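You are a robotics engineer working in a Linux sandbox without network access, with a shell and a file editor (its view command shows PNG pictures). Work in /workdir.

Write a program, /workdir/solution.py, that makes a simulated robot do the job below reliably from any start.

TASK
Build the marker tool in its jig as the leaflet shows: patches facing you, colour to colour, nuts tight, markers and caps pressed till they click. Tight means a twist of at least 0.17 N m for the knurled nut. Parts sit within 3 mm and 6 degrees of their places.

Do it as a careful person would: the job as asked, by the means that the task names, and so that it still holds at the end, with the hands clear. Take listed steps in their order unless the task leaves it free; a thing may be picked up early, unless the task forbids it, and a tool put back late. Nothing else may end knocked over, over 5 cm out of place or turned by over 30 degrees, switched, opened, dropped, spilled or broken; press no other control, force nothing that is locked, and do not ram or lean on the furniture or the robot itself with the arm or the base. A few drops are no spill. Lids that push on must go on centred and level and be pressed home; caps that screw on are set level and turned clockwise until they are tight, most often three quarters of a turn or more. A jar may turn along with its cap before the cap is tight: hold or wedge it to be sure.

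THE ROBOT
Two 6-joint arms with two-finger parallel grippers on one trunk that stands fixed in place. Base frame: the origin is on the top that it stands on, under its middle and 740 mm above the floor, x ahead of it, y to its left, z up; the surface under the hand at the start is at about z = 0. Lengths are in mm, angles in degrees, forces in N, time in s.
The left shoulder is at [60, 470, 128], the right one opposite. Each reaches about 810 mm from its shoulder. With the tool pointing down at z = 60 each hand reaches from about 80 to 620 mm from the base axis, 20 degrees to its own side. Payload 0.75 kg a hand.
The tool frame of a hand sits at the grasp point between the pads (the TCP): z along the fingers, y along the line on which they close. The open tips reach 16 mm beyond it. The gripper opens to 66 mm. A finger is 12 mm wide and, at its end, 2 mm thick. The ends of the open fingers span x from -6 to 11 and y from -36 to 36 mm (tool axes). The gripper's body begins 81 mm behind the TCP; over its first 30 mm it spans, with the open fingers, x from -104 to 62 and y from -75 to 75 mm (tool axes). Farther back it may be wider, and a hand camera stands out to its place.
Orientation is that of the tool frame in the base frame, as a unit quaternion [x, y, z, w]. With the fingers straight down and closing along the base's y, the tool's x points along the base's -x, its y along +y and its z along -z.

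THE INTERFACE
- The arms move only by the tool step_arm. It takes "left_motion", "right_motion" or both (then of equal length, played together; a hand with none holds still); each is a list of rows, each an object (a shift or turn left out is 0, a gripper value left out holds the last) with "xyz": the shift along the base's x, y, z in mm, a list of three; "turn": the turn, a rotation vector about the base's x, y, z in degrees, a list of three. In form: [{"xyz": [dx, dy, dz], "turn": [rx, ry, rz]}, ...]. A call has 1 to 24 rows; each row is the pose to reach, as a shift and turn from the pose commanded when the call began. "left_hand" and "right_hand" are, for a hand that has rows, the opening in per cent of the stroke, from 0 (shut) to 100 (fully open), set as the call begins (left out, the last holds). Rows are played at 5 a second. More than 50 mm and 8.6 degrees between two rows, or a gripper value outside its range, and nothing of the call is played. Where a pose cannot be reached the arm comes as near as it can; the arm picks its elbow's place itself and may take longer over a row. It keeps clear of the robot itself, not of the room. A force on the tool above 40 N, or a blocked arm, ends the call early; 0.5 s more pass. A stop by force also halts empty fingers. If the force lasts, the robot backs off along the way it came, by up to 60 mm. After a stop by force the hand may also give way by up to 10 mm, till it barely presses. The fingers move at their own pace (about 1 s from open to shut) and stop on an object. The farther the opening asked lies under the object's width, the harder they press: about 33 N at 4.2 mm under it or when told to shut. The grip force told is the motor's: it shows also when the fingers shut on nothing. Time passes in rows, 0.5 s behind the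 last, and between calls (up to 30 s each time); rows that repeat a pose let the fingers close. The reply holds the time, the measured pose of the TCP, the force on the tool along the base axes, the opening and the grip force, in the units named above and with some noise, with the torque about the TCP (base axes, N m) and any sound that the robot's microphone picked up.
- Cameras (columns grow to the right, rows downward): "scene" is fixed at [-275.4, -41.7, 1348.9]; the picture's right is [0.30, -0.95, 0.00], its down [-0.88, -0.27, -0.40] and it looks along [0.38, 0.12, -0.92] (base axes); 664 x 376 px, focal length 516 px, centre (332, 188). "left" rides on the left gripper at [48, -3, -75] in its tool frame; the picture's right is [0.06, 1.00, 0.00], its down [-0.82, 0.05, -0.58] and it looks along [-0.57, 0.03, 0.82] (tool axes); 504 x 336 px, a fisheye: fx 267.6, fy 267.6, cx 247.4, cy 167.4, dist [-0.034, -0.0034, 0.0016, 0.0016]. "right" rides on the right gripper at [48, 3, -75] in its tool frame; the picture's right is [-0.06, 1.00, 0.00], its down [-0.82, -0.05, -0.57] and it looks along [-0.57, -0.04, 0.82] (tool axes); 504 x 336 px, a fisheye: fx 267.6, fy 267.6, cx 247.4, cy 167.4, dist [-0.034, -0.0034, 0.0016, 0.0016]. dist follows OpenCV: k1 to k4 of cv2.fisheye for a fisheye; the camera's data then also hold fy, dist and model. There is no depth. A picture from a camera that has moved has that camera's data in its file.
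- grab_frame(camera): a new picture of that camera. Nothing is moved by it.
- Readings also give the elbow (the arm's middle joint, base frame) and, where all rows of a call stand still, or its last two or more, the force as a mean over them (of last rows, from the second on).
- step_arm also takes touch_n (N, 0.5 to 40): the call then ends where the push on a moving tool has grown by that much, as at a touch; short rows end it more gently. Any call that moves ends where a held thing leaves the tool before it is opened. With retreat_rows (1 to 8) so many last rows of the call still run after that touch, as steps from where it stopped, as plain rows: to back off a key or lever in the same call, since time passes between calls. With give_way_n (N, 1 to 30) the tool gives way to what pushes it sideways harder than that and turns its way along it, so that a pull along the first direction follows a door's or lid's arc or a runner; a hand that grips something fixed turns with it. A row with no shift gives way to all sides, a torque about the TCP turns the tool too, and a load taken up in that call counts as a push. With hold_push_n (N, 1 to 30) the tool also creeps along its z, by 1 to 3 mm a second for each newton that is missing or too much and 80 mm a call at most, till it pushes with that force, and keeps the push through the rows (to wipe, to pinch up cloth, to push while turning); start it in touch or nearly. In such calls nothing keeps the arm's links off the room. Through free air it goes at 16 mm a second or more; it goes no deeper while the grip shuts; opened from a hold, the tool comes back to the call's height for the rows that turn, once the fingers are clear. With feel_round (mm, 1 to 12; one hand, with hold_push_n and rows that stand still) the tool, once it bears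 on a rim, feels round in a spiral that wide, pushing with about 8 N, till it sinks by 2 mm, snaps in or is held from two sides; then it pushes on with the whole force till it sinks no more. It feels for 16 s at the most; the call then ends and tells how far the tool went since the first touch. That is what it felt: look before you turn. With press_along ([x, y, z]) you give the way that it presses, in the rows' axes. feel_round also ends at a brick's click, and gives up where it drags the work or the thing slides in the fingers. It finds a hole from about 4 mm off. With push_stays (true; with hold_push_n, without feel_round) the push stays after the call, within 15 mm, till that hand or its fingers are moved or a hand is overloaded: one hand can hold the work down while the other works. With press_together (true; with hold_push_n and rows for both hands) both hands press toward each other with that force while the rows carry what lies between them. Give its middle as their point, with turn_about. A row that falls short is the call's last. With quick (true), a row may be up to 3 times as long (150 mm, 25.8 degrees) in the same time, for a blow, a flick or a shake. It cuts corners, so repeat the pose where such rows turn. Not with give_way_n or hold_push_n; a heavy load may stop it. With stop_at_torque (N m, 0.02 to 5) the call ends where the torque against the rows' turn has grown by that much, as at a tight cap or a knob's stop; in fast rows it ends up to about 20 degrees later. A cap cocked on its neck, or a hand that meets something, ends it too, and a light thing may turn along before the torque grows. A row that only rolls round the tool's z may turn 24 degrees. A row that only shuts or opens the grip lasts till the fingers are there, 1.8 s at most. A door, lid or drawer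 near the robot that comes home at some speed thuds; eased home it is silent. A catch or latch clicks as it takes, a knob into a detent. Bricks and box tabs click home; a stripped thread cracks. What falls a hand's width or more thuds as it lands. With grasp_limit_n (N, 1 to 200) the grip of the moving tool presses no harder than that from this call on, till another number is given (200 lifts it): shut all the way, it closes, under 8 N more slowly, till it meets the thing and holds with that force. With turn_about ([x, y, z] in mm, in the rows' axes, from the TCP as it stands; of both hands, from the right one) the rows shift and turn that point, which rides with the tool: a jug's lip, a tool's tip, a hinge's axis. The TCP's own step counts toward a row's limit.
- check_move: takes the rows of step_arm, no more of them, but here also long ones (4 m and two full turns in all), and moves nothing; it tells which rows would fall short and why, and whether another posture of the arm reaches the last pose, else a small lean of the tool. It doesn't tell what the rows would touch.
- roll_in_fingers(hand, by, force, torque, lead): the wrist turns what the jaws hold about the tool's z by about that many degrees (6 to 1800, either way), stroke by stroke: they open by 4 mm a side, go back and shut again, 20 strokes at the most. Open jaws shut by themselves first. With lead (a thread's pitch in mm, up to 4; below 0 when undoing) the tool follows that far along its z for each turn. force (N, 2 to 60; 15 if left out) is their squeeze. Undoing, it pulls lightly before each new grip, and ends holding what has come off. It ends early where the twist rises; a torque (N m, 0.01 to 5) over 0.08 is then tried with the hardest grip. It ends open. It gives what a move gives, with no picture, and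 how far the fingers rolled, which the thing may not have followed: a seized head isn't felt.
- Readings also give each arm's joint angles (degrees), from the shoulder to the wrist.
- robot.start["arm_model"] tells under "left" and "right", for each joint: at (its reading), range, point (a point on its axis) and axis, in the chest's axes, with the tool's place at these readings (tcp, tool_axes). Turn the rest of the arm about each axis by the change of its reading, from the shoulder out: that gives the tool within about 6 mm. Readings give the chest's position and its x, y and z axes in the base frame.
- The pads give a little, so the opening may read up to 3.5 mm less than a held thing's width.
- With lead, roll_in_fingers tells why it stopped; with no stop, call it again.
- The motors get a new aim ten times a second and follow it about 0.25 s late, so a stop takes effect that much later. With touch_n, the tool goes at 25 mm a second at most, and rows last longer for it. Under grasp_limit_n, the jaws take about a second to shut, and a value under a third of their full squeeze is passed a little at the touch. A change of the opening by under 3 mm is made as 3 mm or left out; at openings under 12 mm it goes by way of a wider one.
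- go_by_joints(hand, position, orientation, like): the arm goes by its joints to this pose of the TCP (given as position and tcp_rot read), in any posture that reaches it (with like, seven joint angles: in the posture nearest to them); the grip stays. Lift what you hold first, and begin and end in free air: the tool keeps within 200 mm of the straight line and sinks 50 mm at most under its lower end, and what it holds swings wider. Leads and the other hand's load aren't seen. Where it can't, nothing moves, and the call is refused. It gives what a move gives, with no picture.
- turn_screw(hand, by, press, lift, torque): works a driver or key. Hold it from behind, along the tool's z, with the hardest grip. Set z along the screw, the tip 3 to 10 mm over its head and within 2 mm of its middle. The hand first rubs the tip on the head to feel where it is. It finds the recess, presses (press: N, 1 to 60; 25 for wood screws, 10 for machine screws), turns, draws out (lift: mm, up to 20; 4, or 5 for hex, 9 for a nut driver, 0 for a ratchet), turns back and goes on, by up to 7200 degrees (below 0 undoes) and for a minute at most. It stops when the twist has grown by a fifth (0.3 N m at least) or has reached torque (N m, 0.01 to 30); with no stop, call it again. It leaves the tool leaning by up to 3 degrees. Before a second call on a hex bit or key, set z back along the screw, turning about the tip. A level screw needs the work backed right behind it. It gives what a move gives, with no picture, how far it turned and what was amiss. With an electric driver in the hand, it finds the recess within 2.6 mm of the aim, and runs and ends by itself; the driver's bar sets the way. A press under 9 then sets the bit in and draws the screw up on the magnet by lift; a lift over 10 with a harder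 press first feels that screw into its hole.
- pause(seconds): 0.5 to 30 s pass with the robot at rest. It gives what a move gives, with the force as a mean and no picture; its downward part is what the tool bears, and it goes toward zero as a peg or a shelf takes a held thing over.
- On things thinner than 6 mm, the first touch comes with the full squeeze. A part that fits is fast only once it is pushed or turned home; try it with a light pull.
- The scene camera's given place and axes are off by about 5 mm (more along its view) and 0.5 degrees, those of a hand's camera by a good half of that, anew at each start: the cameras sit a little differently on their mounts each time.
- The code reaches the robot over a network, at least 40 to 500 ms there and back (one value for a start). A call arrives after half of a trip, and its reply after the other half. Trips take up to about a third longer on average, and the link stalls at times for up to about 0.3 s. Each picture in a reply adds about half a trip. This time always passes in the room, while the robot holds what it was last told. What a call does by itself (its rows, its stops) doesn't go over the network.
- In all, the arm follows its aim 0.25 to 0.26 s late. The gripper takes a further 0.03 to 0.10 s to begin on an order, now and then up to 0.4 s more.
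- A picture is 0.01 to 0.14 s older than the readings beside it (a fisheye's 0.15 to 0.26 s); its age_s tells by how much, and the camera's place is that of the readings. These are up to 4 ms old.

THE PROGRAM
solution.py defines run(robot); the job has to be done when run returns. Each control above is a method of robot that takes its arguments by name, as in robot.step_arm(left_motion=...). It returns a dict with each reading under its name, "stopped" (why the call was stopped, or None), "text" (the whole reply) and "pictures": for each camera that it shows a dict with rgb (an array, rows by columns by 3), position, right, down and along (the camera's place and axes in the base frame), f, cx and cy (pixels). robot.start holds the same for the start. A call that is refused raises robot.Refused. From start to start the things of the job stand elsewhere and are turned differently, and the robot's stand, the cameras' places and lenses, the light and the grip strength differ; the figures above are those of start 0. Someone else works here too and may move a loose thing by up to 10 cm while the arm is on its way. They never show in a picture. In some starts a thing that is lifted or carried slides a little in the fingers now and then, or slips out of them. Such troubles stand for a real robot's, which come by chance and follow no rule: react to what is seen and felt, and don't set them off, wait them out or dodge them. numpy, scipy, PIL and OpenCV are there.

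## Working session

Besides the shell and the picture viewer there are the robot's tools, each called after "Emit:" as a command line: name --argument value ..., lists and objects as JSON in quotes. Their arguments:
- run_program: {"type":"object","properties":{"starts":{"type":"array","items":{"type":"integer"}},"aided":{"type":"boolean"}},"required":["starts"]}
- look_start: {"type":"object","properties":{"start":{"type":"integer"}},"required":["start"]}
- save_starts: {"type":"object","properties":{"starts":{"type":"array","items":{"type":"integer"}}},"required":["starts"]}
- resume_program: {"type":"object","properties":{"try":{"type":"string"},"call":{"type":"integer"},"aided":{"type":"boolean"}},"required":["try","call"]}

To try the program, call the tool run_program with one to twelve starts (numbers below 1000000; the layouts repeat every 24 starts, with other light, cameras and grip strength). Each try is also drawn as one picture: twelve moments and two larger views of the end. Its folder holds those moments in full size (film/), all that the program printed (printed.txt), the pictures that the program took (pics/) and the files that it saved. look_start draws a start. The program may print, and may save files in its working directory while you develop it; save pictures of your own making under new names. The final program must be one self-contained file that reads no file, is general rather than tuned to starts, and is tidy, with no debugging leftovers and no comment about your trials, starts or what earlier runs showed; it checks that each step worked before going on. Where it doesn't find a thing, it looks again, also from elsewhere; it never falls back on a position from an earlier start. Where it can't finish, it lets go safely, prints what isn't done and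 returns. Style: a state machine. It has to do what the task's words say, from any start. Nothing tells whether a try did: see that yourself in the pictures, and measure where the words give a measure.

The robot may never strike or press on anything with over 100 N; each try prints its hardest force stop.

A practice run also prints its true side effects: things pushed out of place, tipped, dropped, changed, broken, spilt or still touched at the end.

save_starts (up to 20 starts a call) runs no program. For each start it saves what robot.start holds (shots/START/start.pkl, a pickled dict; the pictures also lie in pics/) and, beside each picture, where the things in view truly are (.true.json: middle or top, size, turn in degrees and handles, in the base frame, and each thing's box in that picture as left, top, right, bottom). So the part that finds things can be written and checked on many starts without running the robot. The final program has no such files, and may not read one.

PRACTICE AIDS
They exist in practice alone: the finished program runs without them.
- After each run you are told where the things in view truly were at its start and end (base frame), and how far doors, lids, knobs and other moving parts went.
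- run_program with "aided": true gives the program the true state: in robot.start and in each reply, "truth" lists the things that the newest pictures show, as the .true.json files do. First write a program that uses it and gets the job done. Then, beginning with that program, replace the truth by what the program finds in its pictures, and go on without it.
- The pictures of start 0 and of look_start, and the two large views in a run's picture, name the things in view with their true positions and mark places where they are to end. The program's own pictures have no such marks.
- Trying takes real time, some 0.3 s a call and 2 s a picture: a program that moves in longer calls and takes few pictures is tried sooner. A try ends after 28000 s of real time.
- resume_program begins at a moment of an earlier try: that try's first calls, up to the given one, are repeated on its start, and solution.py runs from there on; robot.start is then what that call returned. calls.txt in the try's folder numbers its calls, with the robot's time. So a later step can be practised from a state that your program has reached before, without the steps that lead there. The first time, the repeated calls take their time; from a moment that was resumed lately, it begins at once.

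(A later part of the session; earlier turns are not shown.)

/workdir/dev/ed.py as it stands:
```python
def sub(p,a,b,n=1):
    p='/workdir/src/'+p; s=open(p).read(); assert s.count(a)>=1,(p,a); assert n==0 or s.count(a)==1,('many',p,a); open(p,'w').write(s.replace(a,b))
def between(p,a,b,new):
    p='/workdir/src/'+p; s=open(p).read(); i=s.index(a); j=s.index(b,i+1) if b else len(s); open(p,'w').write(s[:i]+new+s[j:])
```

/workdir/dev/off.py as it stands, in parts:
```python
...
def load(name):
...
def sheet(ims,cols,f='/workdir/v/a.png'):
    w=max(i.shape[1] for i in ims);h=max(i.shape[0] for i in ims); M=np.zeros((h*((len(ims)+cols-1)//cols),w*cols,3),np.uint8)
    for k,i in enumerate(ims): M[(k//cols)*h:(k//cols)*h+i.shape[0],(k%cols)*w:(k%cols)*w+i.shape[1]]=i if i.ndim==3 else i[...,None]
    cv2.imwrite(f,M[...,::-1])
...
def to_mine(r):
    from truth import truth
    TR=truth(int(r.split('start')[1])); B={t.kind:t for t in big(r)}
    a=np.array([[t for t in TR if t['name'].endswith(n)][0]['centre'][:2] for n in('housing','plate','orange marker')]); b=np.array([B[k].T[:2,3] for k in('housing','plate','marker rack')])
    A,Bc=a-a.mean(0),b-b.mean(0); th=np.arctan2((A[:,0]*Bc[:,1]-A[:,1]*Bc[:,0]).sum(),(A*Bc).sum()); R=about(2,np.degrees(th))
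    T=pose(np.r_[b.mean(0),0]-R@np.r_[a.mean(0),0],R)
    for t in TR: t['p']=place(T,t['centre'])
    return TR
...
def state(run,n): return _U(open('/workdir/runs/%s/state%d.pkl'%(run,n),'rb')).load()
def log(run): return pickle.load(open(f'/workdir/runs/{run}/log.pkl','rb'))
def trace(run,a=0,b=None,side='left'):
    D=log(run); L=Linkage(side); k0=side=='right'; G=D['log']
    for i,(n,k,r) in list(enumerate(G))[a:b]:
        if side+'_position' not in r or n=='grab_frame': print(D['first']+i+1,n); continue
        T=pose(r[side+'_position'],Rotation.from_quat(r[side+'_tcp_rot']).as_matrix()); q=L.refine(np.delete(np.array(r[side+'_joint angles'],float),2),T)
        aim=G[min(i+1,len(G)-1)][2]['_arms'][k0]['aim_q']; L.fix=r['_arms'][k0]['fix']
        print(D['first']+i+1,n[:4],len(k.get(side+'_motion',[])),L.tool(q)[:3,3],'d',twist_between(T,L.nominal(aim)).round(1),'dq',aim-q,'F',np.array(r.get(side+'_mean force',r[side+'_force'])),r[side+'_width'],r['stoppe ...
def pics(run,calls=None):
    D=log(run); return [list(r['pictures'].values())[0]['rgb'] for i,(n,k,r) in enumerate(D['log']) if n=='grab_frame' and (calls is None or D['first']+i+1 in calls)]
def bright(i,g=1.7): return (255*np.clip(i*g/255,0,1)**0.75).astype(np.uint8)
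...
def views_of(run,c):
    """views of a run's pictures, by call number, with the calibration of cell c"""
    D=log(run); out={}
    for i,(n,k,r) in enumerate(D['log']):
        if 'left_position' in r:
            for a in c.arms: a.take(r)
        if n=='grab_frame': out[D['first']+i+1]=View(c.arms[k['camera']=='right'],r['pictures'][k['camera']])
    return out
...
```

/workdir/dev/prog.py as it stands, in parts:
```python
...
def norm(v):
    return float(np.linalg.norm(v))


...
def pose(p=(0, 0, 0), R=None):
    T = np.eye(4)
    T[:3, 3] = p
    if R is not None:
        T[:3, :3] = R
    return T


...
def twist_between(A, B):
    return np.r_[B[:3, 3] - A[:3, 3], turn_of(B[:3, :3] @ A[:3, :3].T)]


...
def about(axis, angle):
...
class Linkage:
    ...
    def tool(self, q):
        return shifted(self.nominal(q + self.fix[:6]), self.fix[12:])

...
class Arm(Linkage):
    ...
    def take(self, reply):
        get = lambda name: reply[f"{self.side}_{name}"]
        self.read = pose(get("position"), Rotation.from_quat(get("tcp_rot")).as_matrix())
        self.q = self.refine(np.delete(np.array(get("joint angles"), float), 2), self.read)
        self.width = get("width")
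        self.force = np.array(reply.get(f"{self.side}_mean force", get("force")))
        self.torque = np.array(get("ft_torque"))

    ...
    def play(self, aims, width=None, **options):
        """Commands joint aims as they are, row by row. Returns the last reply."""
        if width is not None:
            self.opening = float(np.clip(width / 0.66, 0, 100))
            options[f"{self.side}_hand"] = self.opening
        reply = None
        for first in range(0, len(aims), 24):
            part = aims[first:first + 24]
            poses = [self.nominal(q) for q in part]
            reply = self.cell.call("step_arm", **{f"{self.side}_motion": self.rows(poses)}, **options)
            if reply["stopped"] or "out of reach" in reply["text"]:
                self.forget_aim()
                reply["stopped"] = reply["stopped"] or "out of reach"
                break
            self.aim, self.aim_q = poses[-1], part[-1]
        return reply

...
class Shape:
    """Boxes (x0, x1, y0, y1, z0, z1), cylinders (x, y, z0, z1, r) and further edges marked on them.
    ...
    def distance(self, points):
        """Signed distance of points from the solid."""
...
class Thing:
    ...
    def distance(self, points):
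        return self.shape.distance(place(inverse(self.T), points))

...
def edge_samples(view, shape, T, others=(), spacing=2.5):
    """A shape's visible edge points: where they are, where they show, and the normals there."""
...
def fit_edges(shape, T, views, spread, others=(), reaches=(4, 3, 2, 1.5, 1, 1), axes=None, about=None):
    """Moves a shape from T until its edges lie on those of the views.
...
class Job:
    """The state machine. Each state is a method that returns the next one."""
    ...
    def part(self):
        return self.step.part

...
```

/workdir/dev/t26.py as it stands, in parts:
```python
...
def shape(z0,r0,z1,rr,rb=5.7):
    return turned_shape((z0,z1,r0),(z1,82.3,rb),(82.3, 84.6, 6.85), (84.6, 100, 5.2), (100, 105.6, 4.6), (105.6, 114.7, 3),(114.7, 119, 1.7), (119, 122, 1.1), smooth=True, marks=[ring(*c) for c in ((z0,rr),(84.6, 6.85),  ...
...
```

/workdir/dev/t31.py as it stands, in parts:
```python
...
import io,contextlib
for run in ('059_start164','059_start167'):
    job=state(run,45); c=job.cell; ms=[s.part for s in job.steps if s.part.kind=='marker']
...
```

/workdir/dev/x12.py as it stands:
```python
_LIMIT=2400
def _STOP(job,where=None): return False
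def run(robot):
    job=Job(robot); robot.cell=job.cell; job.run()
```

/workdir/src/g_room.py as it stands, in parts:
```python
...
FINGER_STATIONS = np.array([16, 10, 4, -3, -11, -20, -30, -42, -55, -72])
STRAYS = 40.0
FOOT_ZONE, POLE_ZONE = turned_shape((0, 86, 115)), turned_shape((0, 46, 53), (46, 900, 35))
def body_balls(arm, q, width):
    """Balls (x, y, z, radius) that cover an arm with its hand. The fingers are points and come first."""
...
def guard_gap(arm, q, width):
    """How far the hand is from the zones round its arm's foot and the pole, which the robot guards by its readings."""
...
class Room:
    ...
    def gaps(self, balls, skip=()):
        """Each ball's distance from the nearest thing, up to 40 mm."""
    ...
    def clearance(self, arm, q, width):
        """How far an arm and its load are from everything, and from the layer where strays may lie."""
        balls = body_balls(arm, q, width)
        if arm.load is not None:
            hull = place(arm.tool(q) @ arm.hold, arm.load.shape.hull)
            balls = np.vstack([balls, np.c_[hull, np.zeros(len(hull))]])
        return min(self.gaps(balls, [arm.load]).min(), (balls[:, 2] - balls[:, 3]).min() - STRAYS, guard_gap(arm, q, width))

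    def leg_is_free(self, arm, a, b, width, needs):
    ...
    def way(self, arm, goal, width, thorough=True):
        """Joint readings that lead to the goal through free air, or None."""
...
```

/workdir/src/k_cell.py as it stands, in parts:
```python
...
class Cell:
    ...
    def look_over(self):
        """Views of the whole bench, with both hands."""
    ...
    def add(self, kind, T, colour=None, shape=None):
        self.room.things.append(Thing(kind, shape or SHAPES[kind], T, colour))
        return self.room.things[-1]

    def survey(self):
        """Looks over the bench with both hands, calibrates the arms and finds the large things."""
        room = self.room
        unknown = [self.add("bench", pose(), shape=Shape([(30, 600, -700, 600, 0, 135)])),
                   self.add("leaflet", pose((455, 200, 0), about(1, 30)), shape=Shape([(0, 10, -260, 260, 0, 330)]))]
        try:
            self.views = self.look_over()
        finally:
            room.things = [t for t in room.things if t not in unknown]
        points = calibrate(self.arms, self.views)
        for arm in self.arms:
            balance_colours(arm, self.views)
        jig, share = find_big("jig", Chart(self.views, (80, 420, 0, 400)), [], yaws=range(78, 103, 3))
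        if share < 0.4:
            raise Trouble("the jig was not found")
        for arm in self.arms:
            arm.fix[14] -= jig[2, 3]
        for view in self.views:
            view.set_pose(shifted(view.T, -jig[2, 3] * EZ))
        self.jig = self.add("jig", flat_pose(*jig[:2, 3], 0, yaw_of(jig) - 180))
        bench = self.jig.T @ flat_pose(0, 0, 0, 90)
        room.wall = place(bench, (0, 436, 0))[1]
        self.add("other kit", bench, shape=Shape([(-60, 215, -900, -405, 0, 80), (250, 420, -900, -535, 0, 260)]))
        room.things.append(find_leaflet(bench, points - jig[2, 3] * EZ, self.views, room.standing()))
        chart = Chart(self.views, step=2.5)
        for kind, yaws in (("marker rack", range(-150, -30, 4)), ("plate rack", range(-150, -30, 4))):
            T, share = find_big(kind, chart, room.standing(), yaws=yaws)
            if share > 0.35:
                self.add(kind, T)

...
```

```bash
cd /workdir/dev; cat > t30.py <<'E'
from off import *
run='059_start164'
D=log(run); G=D['log']
for i,(n,k,r) in enumerate(G):
    if 'out of reach' in r.get('text',''): print(i+1,[l for l in r['text'].splitlines() if 'reach' in l]); trace(run,i-3,i+2,'left')
trace(run,431,450,'right')
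job=state(run,431); c=job.cell; V=views_of(run,c)
rack=[t for t in c.room.things if t.kind=='marker rack'][0]
for k in sorted(V):
    v=V[k]
    if k>45 and len(edge_samples(v,rack.shape,rack.T)[0])>80 and norm(v.eye-rack.middle)<420 and (400<k<560 or k%5==0):
        T,s=fit_edges(rack.shape,rack.T,[v],(6,6,1,.2,.2,6),(),(10,8,6,4,3,2,1,1)); print(k,v.arm.side,twist_between(rack.T,T)[[0,1,5]],round(s,2))
P=pics(run,[k for k in sorted(V) if 431<k<456]); sheet([bright(p[::-1,::-1].copy()) for p in P],3)
E
python3 t30.py | cut -c1-190
```

```text
158 ["left hand out of reach, approached as far as the arm can: row 2 (row 2: the arm would meet the robot's body; short by 4.0 mm and 0.0 degrees)"]
155 grab_frame
156 step 5 [188.07 531.44  46.89] d [ 0.5  0.5  3.  -0.1 -1.3 -0.3] dq [ 0.07 -1.54  0.34 -0.23 -0.14 -0.06] F [ 8.55 -1.78 -3.5 ] 26.9 
157 grab_frame
158 step 4 [177.97 536.73  37.48] d [-0.  0.  0. -0. -0. -0.] dq [0. 0. 0. 0. 0. 0.] F [ 4.1 -1.9  5.5] 26.9 
159 step 2 [177.64 537.92  36.97] d [ 2.2 -1.1  2.6 -0.1 -0.8 -0.1] dq [ 0.22 -0.83 -0.25  0.17  0.31 -0.12] F [-2.9 -0.5  1.4] 26.9 
432 step 0 [ 296.81 -469.66  263.21] d [ 0.5 -0.5  2.8  0.3 -0.7 -0. ] dq [-0.35 -0.34 -0.27  0.26 -0.16 -0.27] F [ 0.1  0.1 -0.4] 66.0 
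433 step 4 [ 296.44 -469.96  264.2 ] d [ 1.2  0.2  4.5  0.4 -1.   0. ] dq [-0.29 -0.34 -0.6   0.39 -0.11 -0.27] F [-3.56 -0.92 -5.01] 43.0 
434 step 15 [ 410.88 -124.63   62.79] d [ 4.4  5.   5.7  1.4 -1.1 -0.3] dq [-0.03 -0.24 -0.73  0.28 -0.76  0.15] F [ -9.93 -10.    -0.45] 43.0 
435 grab_frame
436 step 4 [ 410.69 -122.14   42.52] d [ 0.2  1.4  0.2  0.5 -0.4 -0. ] dq [ 0.07 -0.27  0.43  0.11 -0.83 -0.02] F [2.6  2.07 4.53] 43.0 
437 grab_frame
438 step 4 [ 406.8  -121.57   20.99] d [ 0.9  0.6  0.4  0.6 -0.5 -0.2] dq [-0.06 -0.32  0.49  0.12 -0.9   0.07] F [2.83 2.59 4.12] 43.0 
439 step 5 [ 406.29 -121.83   20.91] d [ 4.5  3.  12.8  1.5 -1.4 -0.1] dq [-0.15 -1.39 -0.18  0.09 -0.49 -0.07] F [-5.87 -5.77  0.01] 22.8 
440 step 7 [ 405.81 -122.58   58.82] d [ 5.8  3.7 27.4  2.4 -2.5 -0.5] dq [-0.16 -2.73 -0.78  0.02 -0.    0.3 ] F [-1.43 -1.14 -7.  ] 22.8 
441 grab_frame
442 step 24 [201.11 -10.42 138.55] d [-0.6  0.3  3.7  0.1 -0.   0.3] dq [ 0.08 -0.2  -0.39  0.01  0.42 -0.28] F [-0.6 -3.6  1.6] 22.8 
443 step 4 [199.75 -14.89  68.9 ] d [ 0.5  0.   3.6  0.4  0.2 -0.2] dq [-0.16 -0.41 -0.06  0.27  0.12 -0.06] F [0.54 2.2  3.53] 22.8 
444 step 6 [198.38 -16.51  30.91] d [ 1.4  0.7  1.8  0.5  0.  -0. ] dq [-0.2  -0.26  0.04  0.11 -0.27 -0.14] F [0.52 3.11 3.87] 22.8 
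445 grab_frame
446 step 2 [197.84 -17.44  25.26] d [ 1.1  3.4  6.   0.8 -0.2 -0.1] dq [-0.03 -0.28 -0.8  -0.05  0.29 -0.04] F [ -1.4 -16.5  -0.7] 22.8 
447 step 3 [198.98 -16.91  19.65] d [ 2.8  3.1  4.1  1.4 -0.  -0.3] dq [-0.35 -0.53 -0.11  0.18 -0.73  0.13] F [ -3.3 -13.7   2.2] 22.8 
448 step 2 [198.9  -16.48  19.69] d [ 1.8  3.8 13.5  1.7 -0.3  0. ] dq [-0.12 -1.43 -0.35 -0.05  0.04 -0.14] F [-1.1 -6.3 -2.4] 22.8 
449 step 4 [199.2  -16.47  19.88] d [ 1.4  4.2 13.3  1.9 -0.2  0. ] dq [-0.13 -1.49 -0.25  0.11 -0.19 -0.15] F [-0.76 -3.81 -1.64] 42.8 
450 step 7 [192.4   -5.06  60.52] d [ 0.   4.8 26.3  3.  -0.3 -0.1] dq [ 0.02 -2.62 -0.85  0.17  0.41 -0.07] F [-0.01 -2.54 -6.38] 42.8 
65 left [ 4.71 -5.22 -3.12] 0.44
95 left [0.59 0.5  0.52] 0.68
215 left [ 0.96 -0.81  0.26] 0.73
220 left [ 1.15 -0.35  0.45] 0.6
260 left [0.83 0.8  0.24] 0.75
290 left [0.51 1.65 0.55] 0.75
330 left [ 4.14 -4.69 -3.19] 0.45
350 left [ 0.93 -0.11  0.33] 0.82
355 left [-0.21  2.02  1.37] 0.67
406 left [ 0.9  -1.43  0.02] 0.63
435 right [ 0.05 -0.29 -0.04] 0.71
437 right [ 0.   -0.09 -0.07] 0.72
441 right [-0.18 -0.4   0.  ] 0.75
445 right [ 0.63  0.59 -0.02] 0.77
454 left [ 1.02 -0.5   0.25] 0.69
456 left [ 1.4  -0.61  0.3 ] 0.71
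462 left [ 1.55 -0.49  0.29] 0.67
465 left [0.87 0.61 0.24] 0.73
467 left [ 0.84 -0.14  0.27] 0.72
515 left [ 1.17 -1.08  0.34] 0.68
532 left [ 0.68 -0.78 -0.08] 0.69
535 left [ 0.82 -0.54  0.07] 0.54
540 left [ 0.26 -0.1   0.26] 0.58
542 left [ 0.58 -0.21  0.2 ] 0.64
544 left [ 0.74 -0.34  0.19] 0.78
546 left [1.47 0.26 0.19] 0.66
575 left [ 1.94 -1.47 -1.61] 0.45
585 right [-5.32  6.65 -3.95] 0.69
615 left [-4.92  4.76 -3.8 ] 0.79
695 left [-4.79  5.28 -3.72] 0.68
750 right [-5.48  6.9  -3.91] 0.85
```

```bash
cd /workdir/dev; cat > t30.py <<'E'
from off import *
run='059_start164'
D=log(run); G=D['log']; job=state(run,532); c=job.cell
m=[s.part for s in job.steps if s.part.kind=='marker']
last=None
for i in range(536,590):
    n,k,r=G[i]
    if 'left_position' not in r or n=='grab_frame': continue
    for a in c.arms:
        q0=a.q.copy(); a.take(r)
        if i>537 and norm(a.q-q0)>2:
            g=[min((t.distance(B[:,:3])-B[:,3]).min() for s in np.linspace(0,1,15) for B in [body_balls(a,q0+s*(a.q-q0),a.width)]) for t in m]
            if min(g)<10: print(i+1,a.side,a.T[:3,3],[str(t) for t in m],np.array(g),a.force)
E
python3 t30.py | cut -c1-190; cat > e1.py <<'E'
from ed import *
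sub('g_room.py','''        return min(self.gaps(balls, [arm.load]).min(), (balls[:, 2] - balls[:, 3]).min() - STRAYS, guard_gap(arm, q, width))
''','''        strays = max([STRAYS] + [t.shape.rims[:, 2].max() + 10 for t in self.things if t.T is None])
        return min(self.gaps(balls, [arm.load]).min(), (balls[:, 2] - balls[:, 3]).min() - strays, guard_gap(arm, q, width))
''')
sub('g_room.py','from the layer where strays may lie','from the layer where strays and lost parts may be')
E
python3 e1.py
```

```text
547 left [213.19 475.75 122.98] ['teal marker', 'purple marker', 'orange marker'] [ 1.46 24.94 59.18] [ 6.79 -3.03  1.91]
578 left [451.79  67.2  143.9 ] ['teal marker', 'purple marker', 'orange marker'] [ 2.69 42.17 87.88] [-14.21  14.9   -5.44]
584 right [ 261.51 -111.44  146.6 ] ['teal marker', 'purple marker', 'orange marker'] [49.58 12.17  9.62] [ 5.73 12.59  2.26]
```

```bash
cd /workdir/dev; cat > e1.py <<'E'
from ed import *
sub('k_cell.py','''        unknown = [self.add("bench", pose(), shape=Shape([(30, 600, -700, 600, 0, 135)])),
                   self.add("leaflet", pose((455, 200, 0), about(1, 30)), shape=Shape([(0, 10, -260, 260, 0, 330)]))]
        try:
            self.views = self.look_over()
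        finally:
            room.things = [t for t in room.things if t not in unknown]
''','''        guess = self.add("leaflet", pose((455, 200, 0), about(1, 30)), shape=Shape([(0, 10, -260, 260, 0, 330)]))
        try:
            self.views = self.look_over()
        finally:
            room.things.remove(guess)
''')
sub('g_room.py','t.shape.rims[:, 2].max() + 10 for','t.shape.rims[:, 2].max() + 13 for')
sub('g_room.py','STRAYS = 40.0','STRAYS = 43.0')
E
python3 e1.py; cat > t32.py <<'E'
from off import *
S=pickle.load(open('/workdir/shots/3/start.pkl','rb')); job=Job(types.SimpleNamespace(start=S)); c=job.cell
c.add("leaflet", pose((455, 200, 0), about(1, 30)), shape=Shape([(0, 10, -260, 260, 0, 330)]))
def go(arm,q,rest,width=None):
    w=c.room.way(arm,q,arm.width); print(arm.side,arm.tool(q)[:3,3],None if w is None else len(w)); arm.q=q
c.go=go; c.picture=lambda a:None
print(len(c.look_over()))
E
python3 t32.py; cd ..; python3 dev/build.py x12.py
```

```text
right [ 300. -470.  260.] 1
left [190. 270. 200.] 1
left [180. 140. 210.] 1
left [190. 260. 210.] 1
left [350. 110. 180.] 1
left [420. 470. 210.] 1
left [340. 420. 210.] 1
left [260. 440. 220.] 1
left [410. 460. 190.] 1
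left [220. 430. 180.] 1
left [170.  80. 210.] 2
left [390. 280. 210.] 1
left [410. 490. 250.] 1
left [300. 470. 260.] 1
right [ 390. -110.  230.] 1
right [390. -40. 200.] 1
right [160.  30. 200.] 1
right [ 170. -110.  220.] 1
right [ 310. -100.  190.] 1
right [ 320. -180.  190.] 1
right [ 350. -170.  200.] 1
right [ 410. -100.  230.] 1
20
```

Emit:
run_program --starts '[188,148]'

```text
start 188: the program ran to its end; ended at 430 s after 189 calls; force stops 0; side effects: none; picture: runs/060_start188/film.png
truly, at the start (base frame, mm): tool housing middle [330.0, 143.0, 49.0], turned -2.0 degrees; retaining plate middle [278.0, 410.0, 21.0], turned -92.0 degrees; coil spring middle [175.0, 538.0, 15.0], turned 35.0 degrees; orange plunger middle [63.0, 311.0, 25.0], turned 77.0 degrees; coil spring middle [235.0, 550.0, 15.0], turned 13.0 degrees; purple plunger middle [406.0, 472.0, 25.0], turned -58.0 degrees; coil spring middle [129.0, 183.0, 15.0], turned -171.0 degrees; teal plunger middle [372.0, 355.0, 25.0], turned -150.0 degrees; orange marker middle [341.0, -78.0, 69.0], turned 90.0 degrees; orange marker cap middle [77.0, -12.0, 8.0], turned -79.0 degrees; purple marker middle [340.0, -130.0, 69.0], turned 90.0 degrees; purple marker cap middle [401.0, 242.0, 8.0], turned -90.0 degrees; teal marker middle [341.0, -26.0, 69.0], turned 90.0 degrees; teal marker cap middle [135.0, 8.0, 8.0], turned 20.0 degrees; knurled nut middle [212.0, -45.0, 8.0], turned 133.0 degrees; knurled nut middle [402.0, -121.0, 8.0], turned 143.0 degrees
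truly, at the end (base frame, mm): tool housing middle [375.0, 213.0, 22.0], turned -67.0 degrees; retaining plate middle [278.0, 410.0, 21.0], turned -92.0 degrees; coil spring middle [175.0, 538.0, 15.0], turned 35.0 degrees; orange plunger middle [63.0, 311.0, 25.0], turned 77.0 degrees; coil spring middle [235.0, 550.0, 15.0], turned 13.0 degrees; purple plunger middle [406.0, 472.0, 25.0], turned -58.0 degrees; coil spring middle [129.0, 183.0, 15.0], turned -171.0 degrees; teal plunger middle [372.0, 355.0, 25.0], turned -150.0 degrees; orange marker middle [341.0, -78.0, 69.0], turned 90.0 degrees; orange marker cap middle [77.0, -12.0, 8.0], turned -79.0 degrees; purple marker middle [340.0, -130.0, 69.0], turned 90.0 degrees; purple marker cap middle [439.0, 254.0, 8.0], turned -167.0 degrees; teal marker middle [341.0, -26.0, 69.0], turned 90.0 degrees; teal marker cap middle [135.0, 8.0, 8.0], turned 20.0 degrees; knurled nut middle [212.0, -45.0, 8.0], turned 133.0 degrees; knurled nut middle [402.0, -121.0, 8.0], turned 143.0 degrees
1033 711 [33 17 52 50 39 39 22 28 71 46 38 36 40 56 22  4 20 29 28 41] [0.09 0.1  0.07 0.02 0.02 0.04]
1331 1073 [54 26 63 69 68 65 36 59 99 65 64 71 49 80 34 15 29 37 39 51] [0.16 0.1  0.14 0.02 0.02 0.06]
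[]
[45 t=64] housing
housing left  cost 3.5 lean 0 54 54
  pick housing [ 0.38 -0.58  1.22 -0.73  0.26  0.02] 0.98
  pick housing [-0.22 -0.17  0.06 -0.03  0.14  0.  ] 0.98
  grip 33.4 [-0.32  0.02  0.05 -0.21  0.06  0.05]
  hold [ 0.4   0.3  -0.03  0.26  0.01 -0.01] 0.74 33.4
trouble: the left arm was stopped: stopped in row 7 (left hand): the held thing left the tool; the commanded pose is now the measured one
[61 t=119] housing
trouble: the housing was not found
[111 t=234] housing
trouble: the housing was not found
[152 t=334] housing
  found housing [525.19  80.95  44.94]
[188 t=423] housing
trouble: there is no way to take the housing
[188 t=423] housing
trouble: there is no way to take the housing
[188 t=423] housing
trouble: there is no way to take the housing
[188 t=423] housing
trouble: there is no way to take the housing
[188 t=423] housing
trouble: there is no way to take the housing
not done: housing, spring, spring, spring, teal plunger, purple plunger, orange plunger, plate, nut, nut, teal marker, purple marker, orange marker, teal cap, purple cap, orange cap
real 245 s cpu 70 s

start 148: the program ran to its end; ended at 1598 s after 966 calls; force stops 0; side effects: none; picture: runs/060_start148/film.png
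truly, at the start (base frame, mm): tool housing middle [109.0, 228.0, 49.0], turned 86.0 degrees; retaining plate middle [305.0, 416.0, 21.0], turned -101.0 degrees; coil spring middle [396.0, 266.0, 15.0], turned 88.0 degrees; orange plunger middle [178.0, 40.0, 25.0], turned 145.0 degrees; coil spring middle [258.0, 173.0, 25.0], turned -133.0 degrees; purple plunger middle [347.0, 94.0, 25.0], turned 100.0 degrees; coil spring middle [40.0, 265.0, 15.0], turned 154.0 degrees; teal plunger middle [398.0, 179.0, 25.0], turned -136.0 degrees; orange marker middle [253.0, -139.0, 69.0], turned 85.0 degrees; orange marker cap middle [369.0, -83.0, 8.0], turned 59.0 degrees; purple marker middle [249.0, -191.0, 69.0], turned 85.0 degrees; purple marker cap middle [301.0, -153.0, 8.0], turned -28.0 degrees; teal marker middle [258.0, -88.0, 69.0], turned 85.0 degrees; teal marker cap middle [506.0, -104.0, 8.0], turned -175.0 degrees; knurled nut middle [293.0, 257.0, 8.0], turned 59.0 degrees; knurled nut middle [108.0, 17.0, 8.0], turned 75.0 degrees
truly, at the end (base frame, mm): tool housing middle [220.0, 165.0, 59.0], turned -90.0 degrees; retaining plate middle [220.0, 165.0, 95.0], turned 90.0 degrees; teal plunger middle [220.0, 135.0, 81.0], turned 166.0 degrees; orange marker middle [220.0, 195.0, 127.0], turned 58.0 degrees; orange marker cap middle [369.0, -83.0, 8.0], turned 59.0 degrees; purple marker middle [220.0, 164.0, 127.0], turned 1.0 degrees; purple marker cap middle [301.0, -153.0, 8.0], turned -28.0 degrees; teal marker middle [220.0, 135.0, 127.0], turned 91.0 degrees; teal marker cap middle [136.0, -15.0, 8.0], turned -132.0 degrees; knurled nut middle [220.0, 99.0, 108.0], turned -50.0 degrees; knurled nut middle [220.0, 231.0, 108.0], turned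 -24.0 degrees; contour slice middle [275.0, -360.0, 31.0], turned -91.0 degrees; peg board middle [275.0, 422.0, 10.0], turned -101.0 degrees; contour slice middle [385.0, -360.0, 43.0], turned -89.0 degrees; clamp bar middle [318.0, -591.0, 8.0], turned -91.0 degrees; spacer block middle [420.0, -495.0, 8.0], turned -2.0 degrees
.03  0.38 -0.11] 0.85 14.5
  hold [-1.13 -0.14 -1.19 -0.03  0.4   0.19] 0.82 14.5
  sink -0.3 [ 0.32  1.    2.2   0.26  0.29 -0.21] [ 1.7  1.7 10.1]
[886 t=1480] teal cap
  inspect teal cap 1 0.9 0.0
teal cap left  cost 16.6 lean 65 35.2 27.2
  pick teal cap [-0.56  0.94  1.47  0.27  0.26  0.17] 1.02
  pick teal cap [ 0.34 -0.13  0.16 -0.06 -0.06  0.06] 0.94
  grip 14.2 [-1.53 -0.32  1.41  0.14 -0.03 -0.11]
  hold [ 1.65  0.88 -5.35 -0.12  6.19  0.34] 0.8 14.2
  hold [ 0.15 -0.05 -0.55  0.1   0.14 -0.29] 0.71 14.2
  anchor [-0.01  3.56  1.38] 0.48
  anchor goal [ 0.97 -3.45 -0.  ] 6.0
  hold [ 0.12 -0.   -0.08  0.01  0.31 -0.04] 0.69 14.2
  anchor [-0.01  3.48  1.24] 0.28
  anchor goal [ 0.9 -3.4 -0. ] 6.0
  aligned [ 0.26  0.02 13.02] [0.04 0.16 0.27]
  enter 13 [ 3.17 -2.56 15.08  2.01  2.85  0.11] [-3.2  2.5 13. ]
  sink 8 [ 0.39 -0.83 15.4  -0.82 -0.32  0.1 ] [ 7.8 -5.6 12. ]
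trouble: the teal cap does not go in
  hold [ 5.99 -0.13 -4.25 -0.09  6.5   0.37] 0.46 14.5
  anchor [-0.01  2.26  1.26] 0.45
  anchor goal [ 0.58 -2.2  -0.  ] 3.75
  hold [ 0.15 -0.03 -0.08  0.01  0.   -0.07] 0.32 14.5
  anchor [-0.02  2.22  1.77] 0.48
  anchor goal [ 0.6  -2.14 -0.  ] 3.75
  aligned [ 0.35 -0.03 -1.11] [0.46 0.02 0.57]
  enter 13 [ 0.88 -0.59 11.89  1.21  0.9   0.58] [-3.3  2.2  2.5]
  sink 8 [ 0.24 -1.21 10.52 -0.51 -0.07  0.16] [10.2 -6.2  1.1]
  sink 4 [-0.62 -1.7  10.27 -1.24 -0.01 -0.01] [ 3.1 -1.1 13.4]
trouble: the teal cap does not go in
  hold [10.8   0.86 -2.72 -0.09  9.67  1.45] 0.44 14.2
  anchor [-0.    2.49  1.57] 0.47
  anchor goal [ 1.6  -2.15 -0.  ] 3.51
  hold [ 1.74  0.77 -0.27 -0.16  0.65  1.44] 0.3 14.2
  anchor [0.01 2.55 1.75] 0.35
  anchor goal [ 1.61 -2.23 -0.  ] 3.51
  aligned [-0.02  0.13 -0.37] [-0.54 -0.07  0.2 ]
  enter 13 [ 0.03 -0.74 14.6   0.12  0.88  0.2 ] [-7.3  6.4  3.6]
  sink 8 [-0.15 -1.8  14.31 -1.24  0.61  0.11] [ 5.7 -2.5 12.7]
trouble: the teal cap does not go in
trouble: the left arm has no free way
trouble: the left arm has no free way
trouble: the left arm has no free way
trouble: the left arm has no free way
trouble: the left arm has no free way
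trouble: the left arm has no free way
trouble: the left arm has no free way
trouble: the left arm has no free way
trouble: the left arm has no free way
trouble: the left arm has no free way
  hold [-0.29 -0.17 -0.12  0.05 -0.05 -1.11] 0.19 14.2
  sink -0.3 [ 0.47 -1.43  2.86 -0.48 -0.04  0.09] [ 0.3 -2.7  8.1]
not done: teal cap, purple cap, orange cap
real 1003 s cpu 156 s
```

```bash
cd /workdir; grep -E "^(\[|trouble|  found|[a-z].*cost|  inspect)" runs/060_start148/printed.txt | head -70 | cut -c1-150; awk '/^\[8[0-9][0-9].*(marker|cap)/{f=1} /^\[886/{f=0} f' runs/060_start148/printed.txt | tail -30 | cut -c1-150; cd dev; cat > t30.py <<'E'
from off import *
run='060_start188'
trace(run,52,63); G=log(run)['log']
for i in range(56,62): print(i+1,G[i][2].get('heard'),G[i][2].get('time_s'))
print(G[58][2]['text'])
E
python3 t30.py | cut -c1-230
```

```text
[]
[45 t=69] housing
  inspect spring [259. 173.  25.] False 2 0.72
spring left aside cost 3.8 lean 0 40.4 40.4
[69 t=144] spring
housing left  cost 4.7 lean 0 54 54
[98 t=193] housing
  inspect spring [419.59 440.18  15.  ] False 2 0.69
spring left  cost 4.6 lean 0 40.4 40.4
trouble: the spring does not go in
[129 t=247] spring
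  inspect spring [420.22 440.16  15.  ] False 2 0.67
spring left  cost 4.6 lean 0 40.4 40.4
trouble: the spring does not go in
[162 t=301] spring
  inspect spring [421.09 440.72  15.  ] False 2 0.65
spring left  cost 4.6 lean 0 40.4 40.4
trouble: the spring does not go in
[198 t=357] spring
  inspect spring [421.99 440.9   15.  ] False 2 0.64
spring left  cost 4.6 lean 0 40.4 40.4
trouble: the spring does not go in
[232 t=413] spring
  inspect spring [423.49 440.55  15.  ] False 2 0.66
spring left  cost 4.6 lean 0 40.4 40.4
trouble: the spring does not go in
[266 t=468] spring
  inspect spring [424.13 440.67  15.  ] False 2 0.66
spring left  cost 4.6 lean 0 40.4 40.4
trouble: the spring does not go in
[298 t=521] spring
  inspect spring [425.33 440.77  15.  ] False 2 0.66
spring left  cost 4.6 lean 0 40.4 40.4
[330 t=572] spring
  inspect spring [ 41. 265.  15.] False 2 0.64
spring left  cost 5.0 lean 12 40.4 40.4
trouble: the spring does not go in
[362 t=624] spring
  inspect spring [ 39.56 264.44  15.  ] False 2 0.62
spring left  cost 5.0 lean 12 40.4 40.4
[390 t=666] spring
  inspect spring [396. 267.  15.] False 2 0.7
spring left  cost 4.6 lean 0 40.4 40.4
trouble: the spring does not go in
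[421 t=715] spring
  inspect spring [395.93 266.99  15.  ] False 2 0.72
spring left  cost 4.6 lean 0 40.4 40.4
trouble: the spring does not go in
[451 t=764] spring
  inspect spring [396.13 265.61  15.  ] False 2 0.68
spring left  cost 4.6 lean 0 40.4 40.4
[486 t=817] spring
teal plunger left  cost 4.5 lean 0 38 38
[511 t=852] teal plunger
purple plunger left  cost 4.5 lean 0 38 38
[532 t=883] purple plunger
orange plunger left  cost 4.8 lean 0 38 38
[553 t=915] orange plunger
plate left  cost 4.4 lean 0 54 54
[578 t=955] plate
nut left  cost 5.3 lean 0 43.2 43.2
[663 t=1103] nut
nut left  cost 5.8 lean 0 43.2 43.2
[761 t=1266] nut
teal marker left  cost 4.6 lean 15 31.4 31.4
[786 t=1304] teal marker
purple marker left  cost 15.1 lean 45 23.4 31.4
trouble: the purple marker is not where it was
[790 t=1311] purple marker
  found purple marker [ 249.07 -191.28   70.75]
  check [ 0.48 -0.1   0.52  0.21  0.25 -0.  ] 0.68
[834 t=1385] purple marker
orange marker left  cost 6.5 lean 25 31.4 31.4
  pick orange marker [ 1.46 -0.23  0.39 -0.33  0.28 -0.01] 0.82
  pick orange marker [ 0.03 -0.29  0.26 -0.26  0.19  0.01] 0.79
  grip 10.6 [-0.72  0.39  0.17 -0.34 -0.48 -0.14]
  hold [ 0.68  0.18 -0.16  0.64  0.4  -0.29] 0.69 10.6
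  hold [ 0.88  0.48 -0.22  0.35  0.4  -0.16] 0.71 10.6
  anchor [ 0.07  0.45 -0.09] 0.71
  anchor goal [ 0.9  -1.04 -0.21] 4.42
  hold [ 1.02  0.57 -0.23  0.3   0.5  -0.14] 0.64 10.6
  anchor [-0.04  0.26 -0.36] 0.69
  anchor goal [ 1.02 -1.01 -0.42] 4.56
  aligned [-0.19  0.39 -0.53] [ 0.51  0.3  -0.57]
  enter 33 [-0.74  1.07 32.32  1.56  1.17 -0.66] [-3.2  3.7 -1.2]
  sink 28 [-0.21  0.62 28.75  0.2   0.01  0.03] [ 6.5 -7.7  1.9]
  sink 4 [-0.52 -0.25  4.52  0.03  0.29 -0.11] [ 1.1 -0.3  4.3]
  sink -1 [-0.15 -1.08  2.03 -0.27  0.14 -0.05] [ 0.2  0.7 11.4]
  HEARD snap
  press 10 [ 0.1  -0.91  0.72 -0.13  0.27  0.33] [ 0.76  1.75 18.08] None
  check [ 0.72 -0.17  1.17  0.06  0.13 -0.  ] 0.67
[859 t=1423] orange marker
  inspect teal cap 2 1.01 0.13969802020462713
teal cap right aside cost 5.7 lean 80 35.2 35.2
  pick teal cap [-0.28 -0.07 -0.18  0.03 -0.41 -0.07] 1.01
  pick teal cap [-0.09 -0.12 -0.16  0.   -0.01 -0.19] 1.0
  grip 14.5 [-0.25 -0.62  0.47  0.1  -0.67 -0.26]
  hold [-1.09 -0.31 -1.27  0.03  0.38 -0.11] 0.85 14.5
  hold [-1.13 -0.14 -1.19 -0.03  0.4   0.19] 0.82 14.5
  sink -0.3 [ 0.32  1.    2.2   0.26  0.29 -0.21] [ 1.7  1.7 10.1]
53 step 4 [333.15 145.16  77.29] d [-0.5 -1.1  1.5 -0.1 -0.  -0.3] dq [ 0.12 -0.1  -0.15  0.06  0.11 -0.22] F [ 1.59 -2.19  4.83] 54.0 
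54 step 2 [332.83 145.46  76.08] d [ 2.  -1.4  4.4 -0.6 -0.4 -0.1] dq [-0.13 -0.32 -0.41  0.1   0.04 -0.3 ] F [-4.2  5.1 -0.2] 54.0 
55 step 5 [332.54 145.25  76.09] d [ 2.6 -1.6 11.3 -1.1 -0.9  0. ] dq [-0.11 -1.19 -0.5  -0.04  0.25 -0.07] F [ 1.02 -1.32  0.29] 33.4 
56 step 6 [332.73 145.45 103.87] d [ 2.4 -2.6 22.6 -2.4 -1.8  0.2] dq [-0.09 -2.5  -0.78  0.13  0.28  0.03] F [-0.99  0.54 -8.53] 33.4 
57 grab_frame
58 step 14 [273.1  149.04 149.1 ] d [ 0.  0.  0. -0.  0. -0.] dq [0. 0. 0. 0. 0. 0.] F [ 0.8  0.5 -0.2] 0.0 stopped in row 7 (left hand): the held thing left the tool; the commanded pose is now the measured one
59 step 2 [273.52 148.35 150.21] d [ 0.6  0.1  9.2 -1.1 -0.7  0. ] dq [-0.09 -1.19 -0.21  0.    0.06 -0.06] F [-1.7  0.9 -6.3] 0.0 
60 step 8 [273.8  147.56 200.14] d [-0.3  2.2 10.8 -0.9 -0.9  0. ] dq [-0.04 -1.34 -0.32 -0.21  0.4  -0.02] F [-0.55  0.55 -6.55] 0.0 
61 go_b 0 [273.7  147.45 200.46] d [ 0.4  0.6 10.1 -1.2 -0.8  0. ] dq [-0.07 -1.14 -0.44 -0.06  0.13 -0.04] F [ 0.2 -0.5 -2.2] 0.0 
62 step 14 [304.26 185.64 137.7 ] d [ 0.3  0.2 -0.6 -0.3 -0.1 -0.2] dq [-0.13 -0.11  0.28  0.14 -0.42 -0.42] F [ 0.56 -1.33  4.65] 0.0 
63 step 4 [304.36 185.74 137.5 ] d [ 1.1 -0.8  9.4 -1.1 -0.9  0.1] dq [-0.05 -1.14 -0.38  0.04  0.07  0.04] F [ 4.69 -5.34  1.35] 65.5 
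57 None None
58 None 115.1
59 None 116.1
60 None 118.3
61 None 119.0
62 None 122.5
time_s: 116.1
left_position: [275.5, 146.2, 150.0]
left_tcp_rot: [0.407, 0.913, 0.01, 0.017]
left_force: [-1.7, 0.9, -6.3]
left_ft_torque: [-0.25, -0.08, -0.01]
left_width: 0.0
left_grip_force: 21.6
left_joint angles: [57.4, 6.6, 0.0, 96.8, -2.1, 75.6, 9.8]
left_elbow: [109.9, 391.0, 419.1]
right_position: [300.4, -479.8, 258.0]
right_tcp_rot: [0.012, 0.999, -0.049, 0.001]
right_force: [0.1, 0.1, -0.4]
right_ft_torque: [-0.08, -0.05, -0.01]
right_width: 65.9
right_grip_force: 0.1
right_joint angles: [2.3, -22.2, 0.0, 106.7, -5.6, 95.6, 3.1]
right_elbow: [1.9, -472.0, 428.0]
left joints allow a turn about the tool's z of: [180.0, -160.0]
chest position: [0.3, -0.2, 128.1]
chest axes: [[1.0, 0.0, 0.0], [0.0, 1.0, 0.0], [0.0, 0.0, 1.0]]
```

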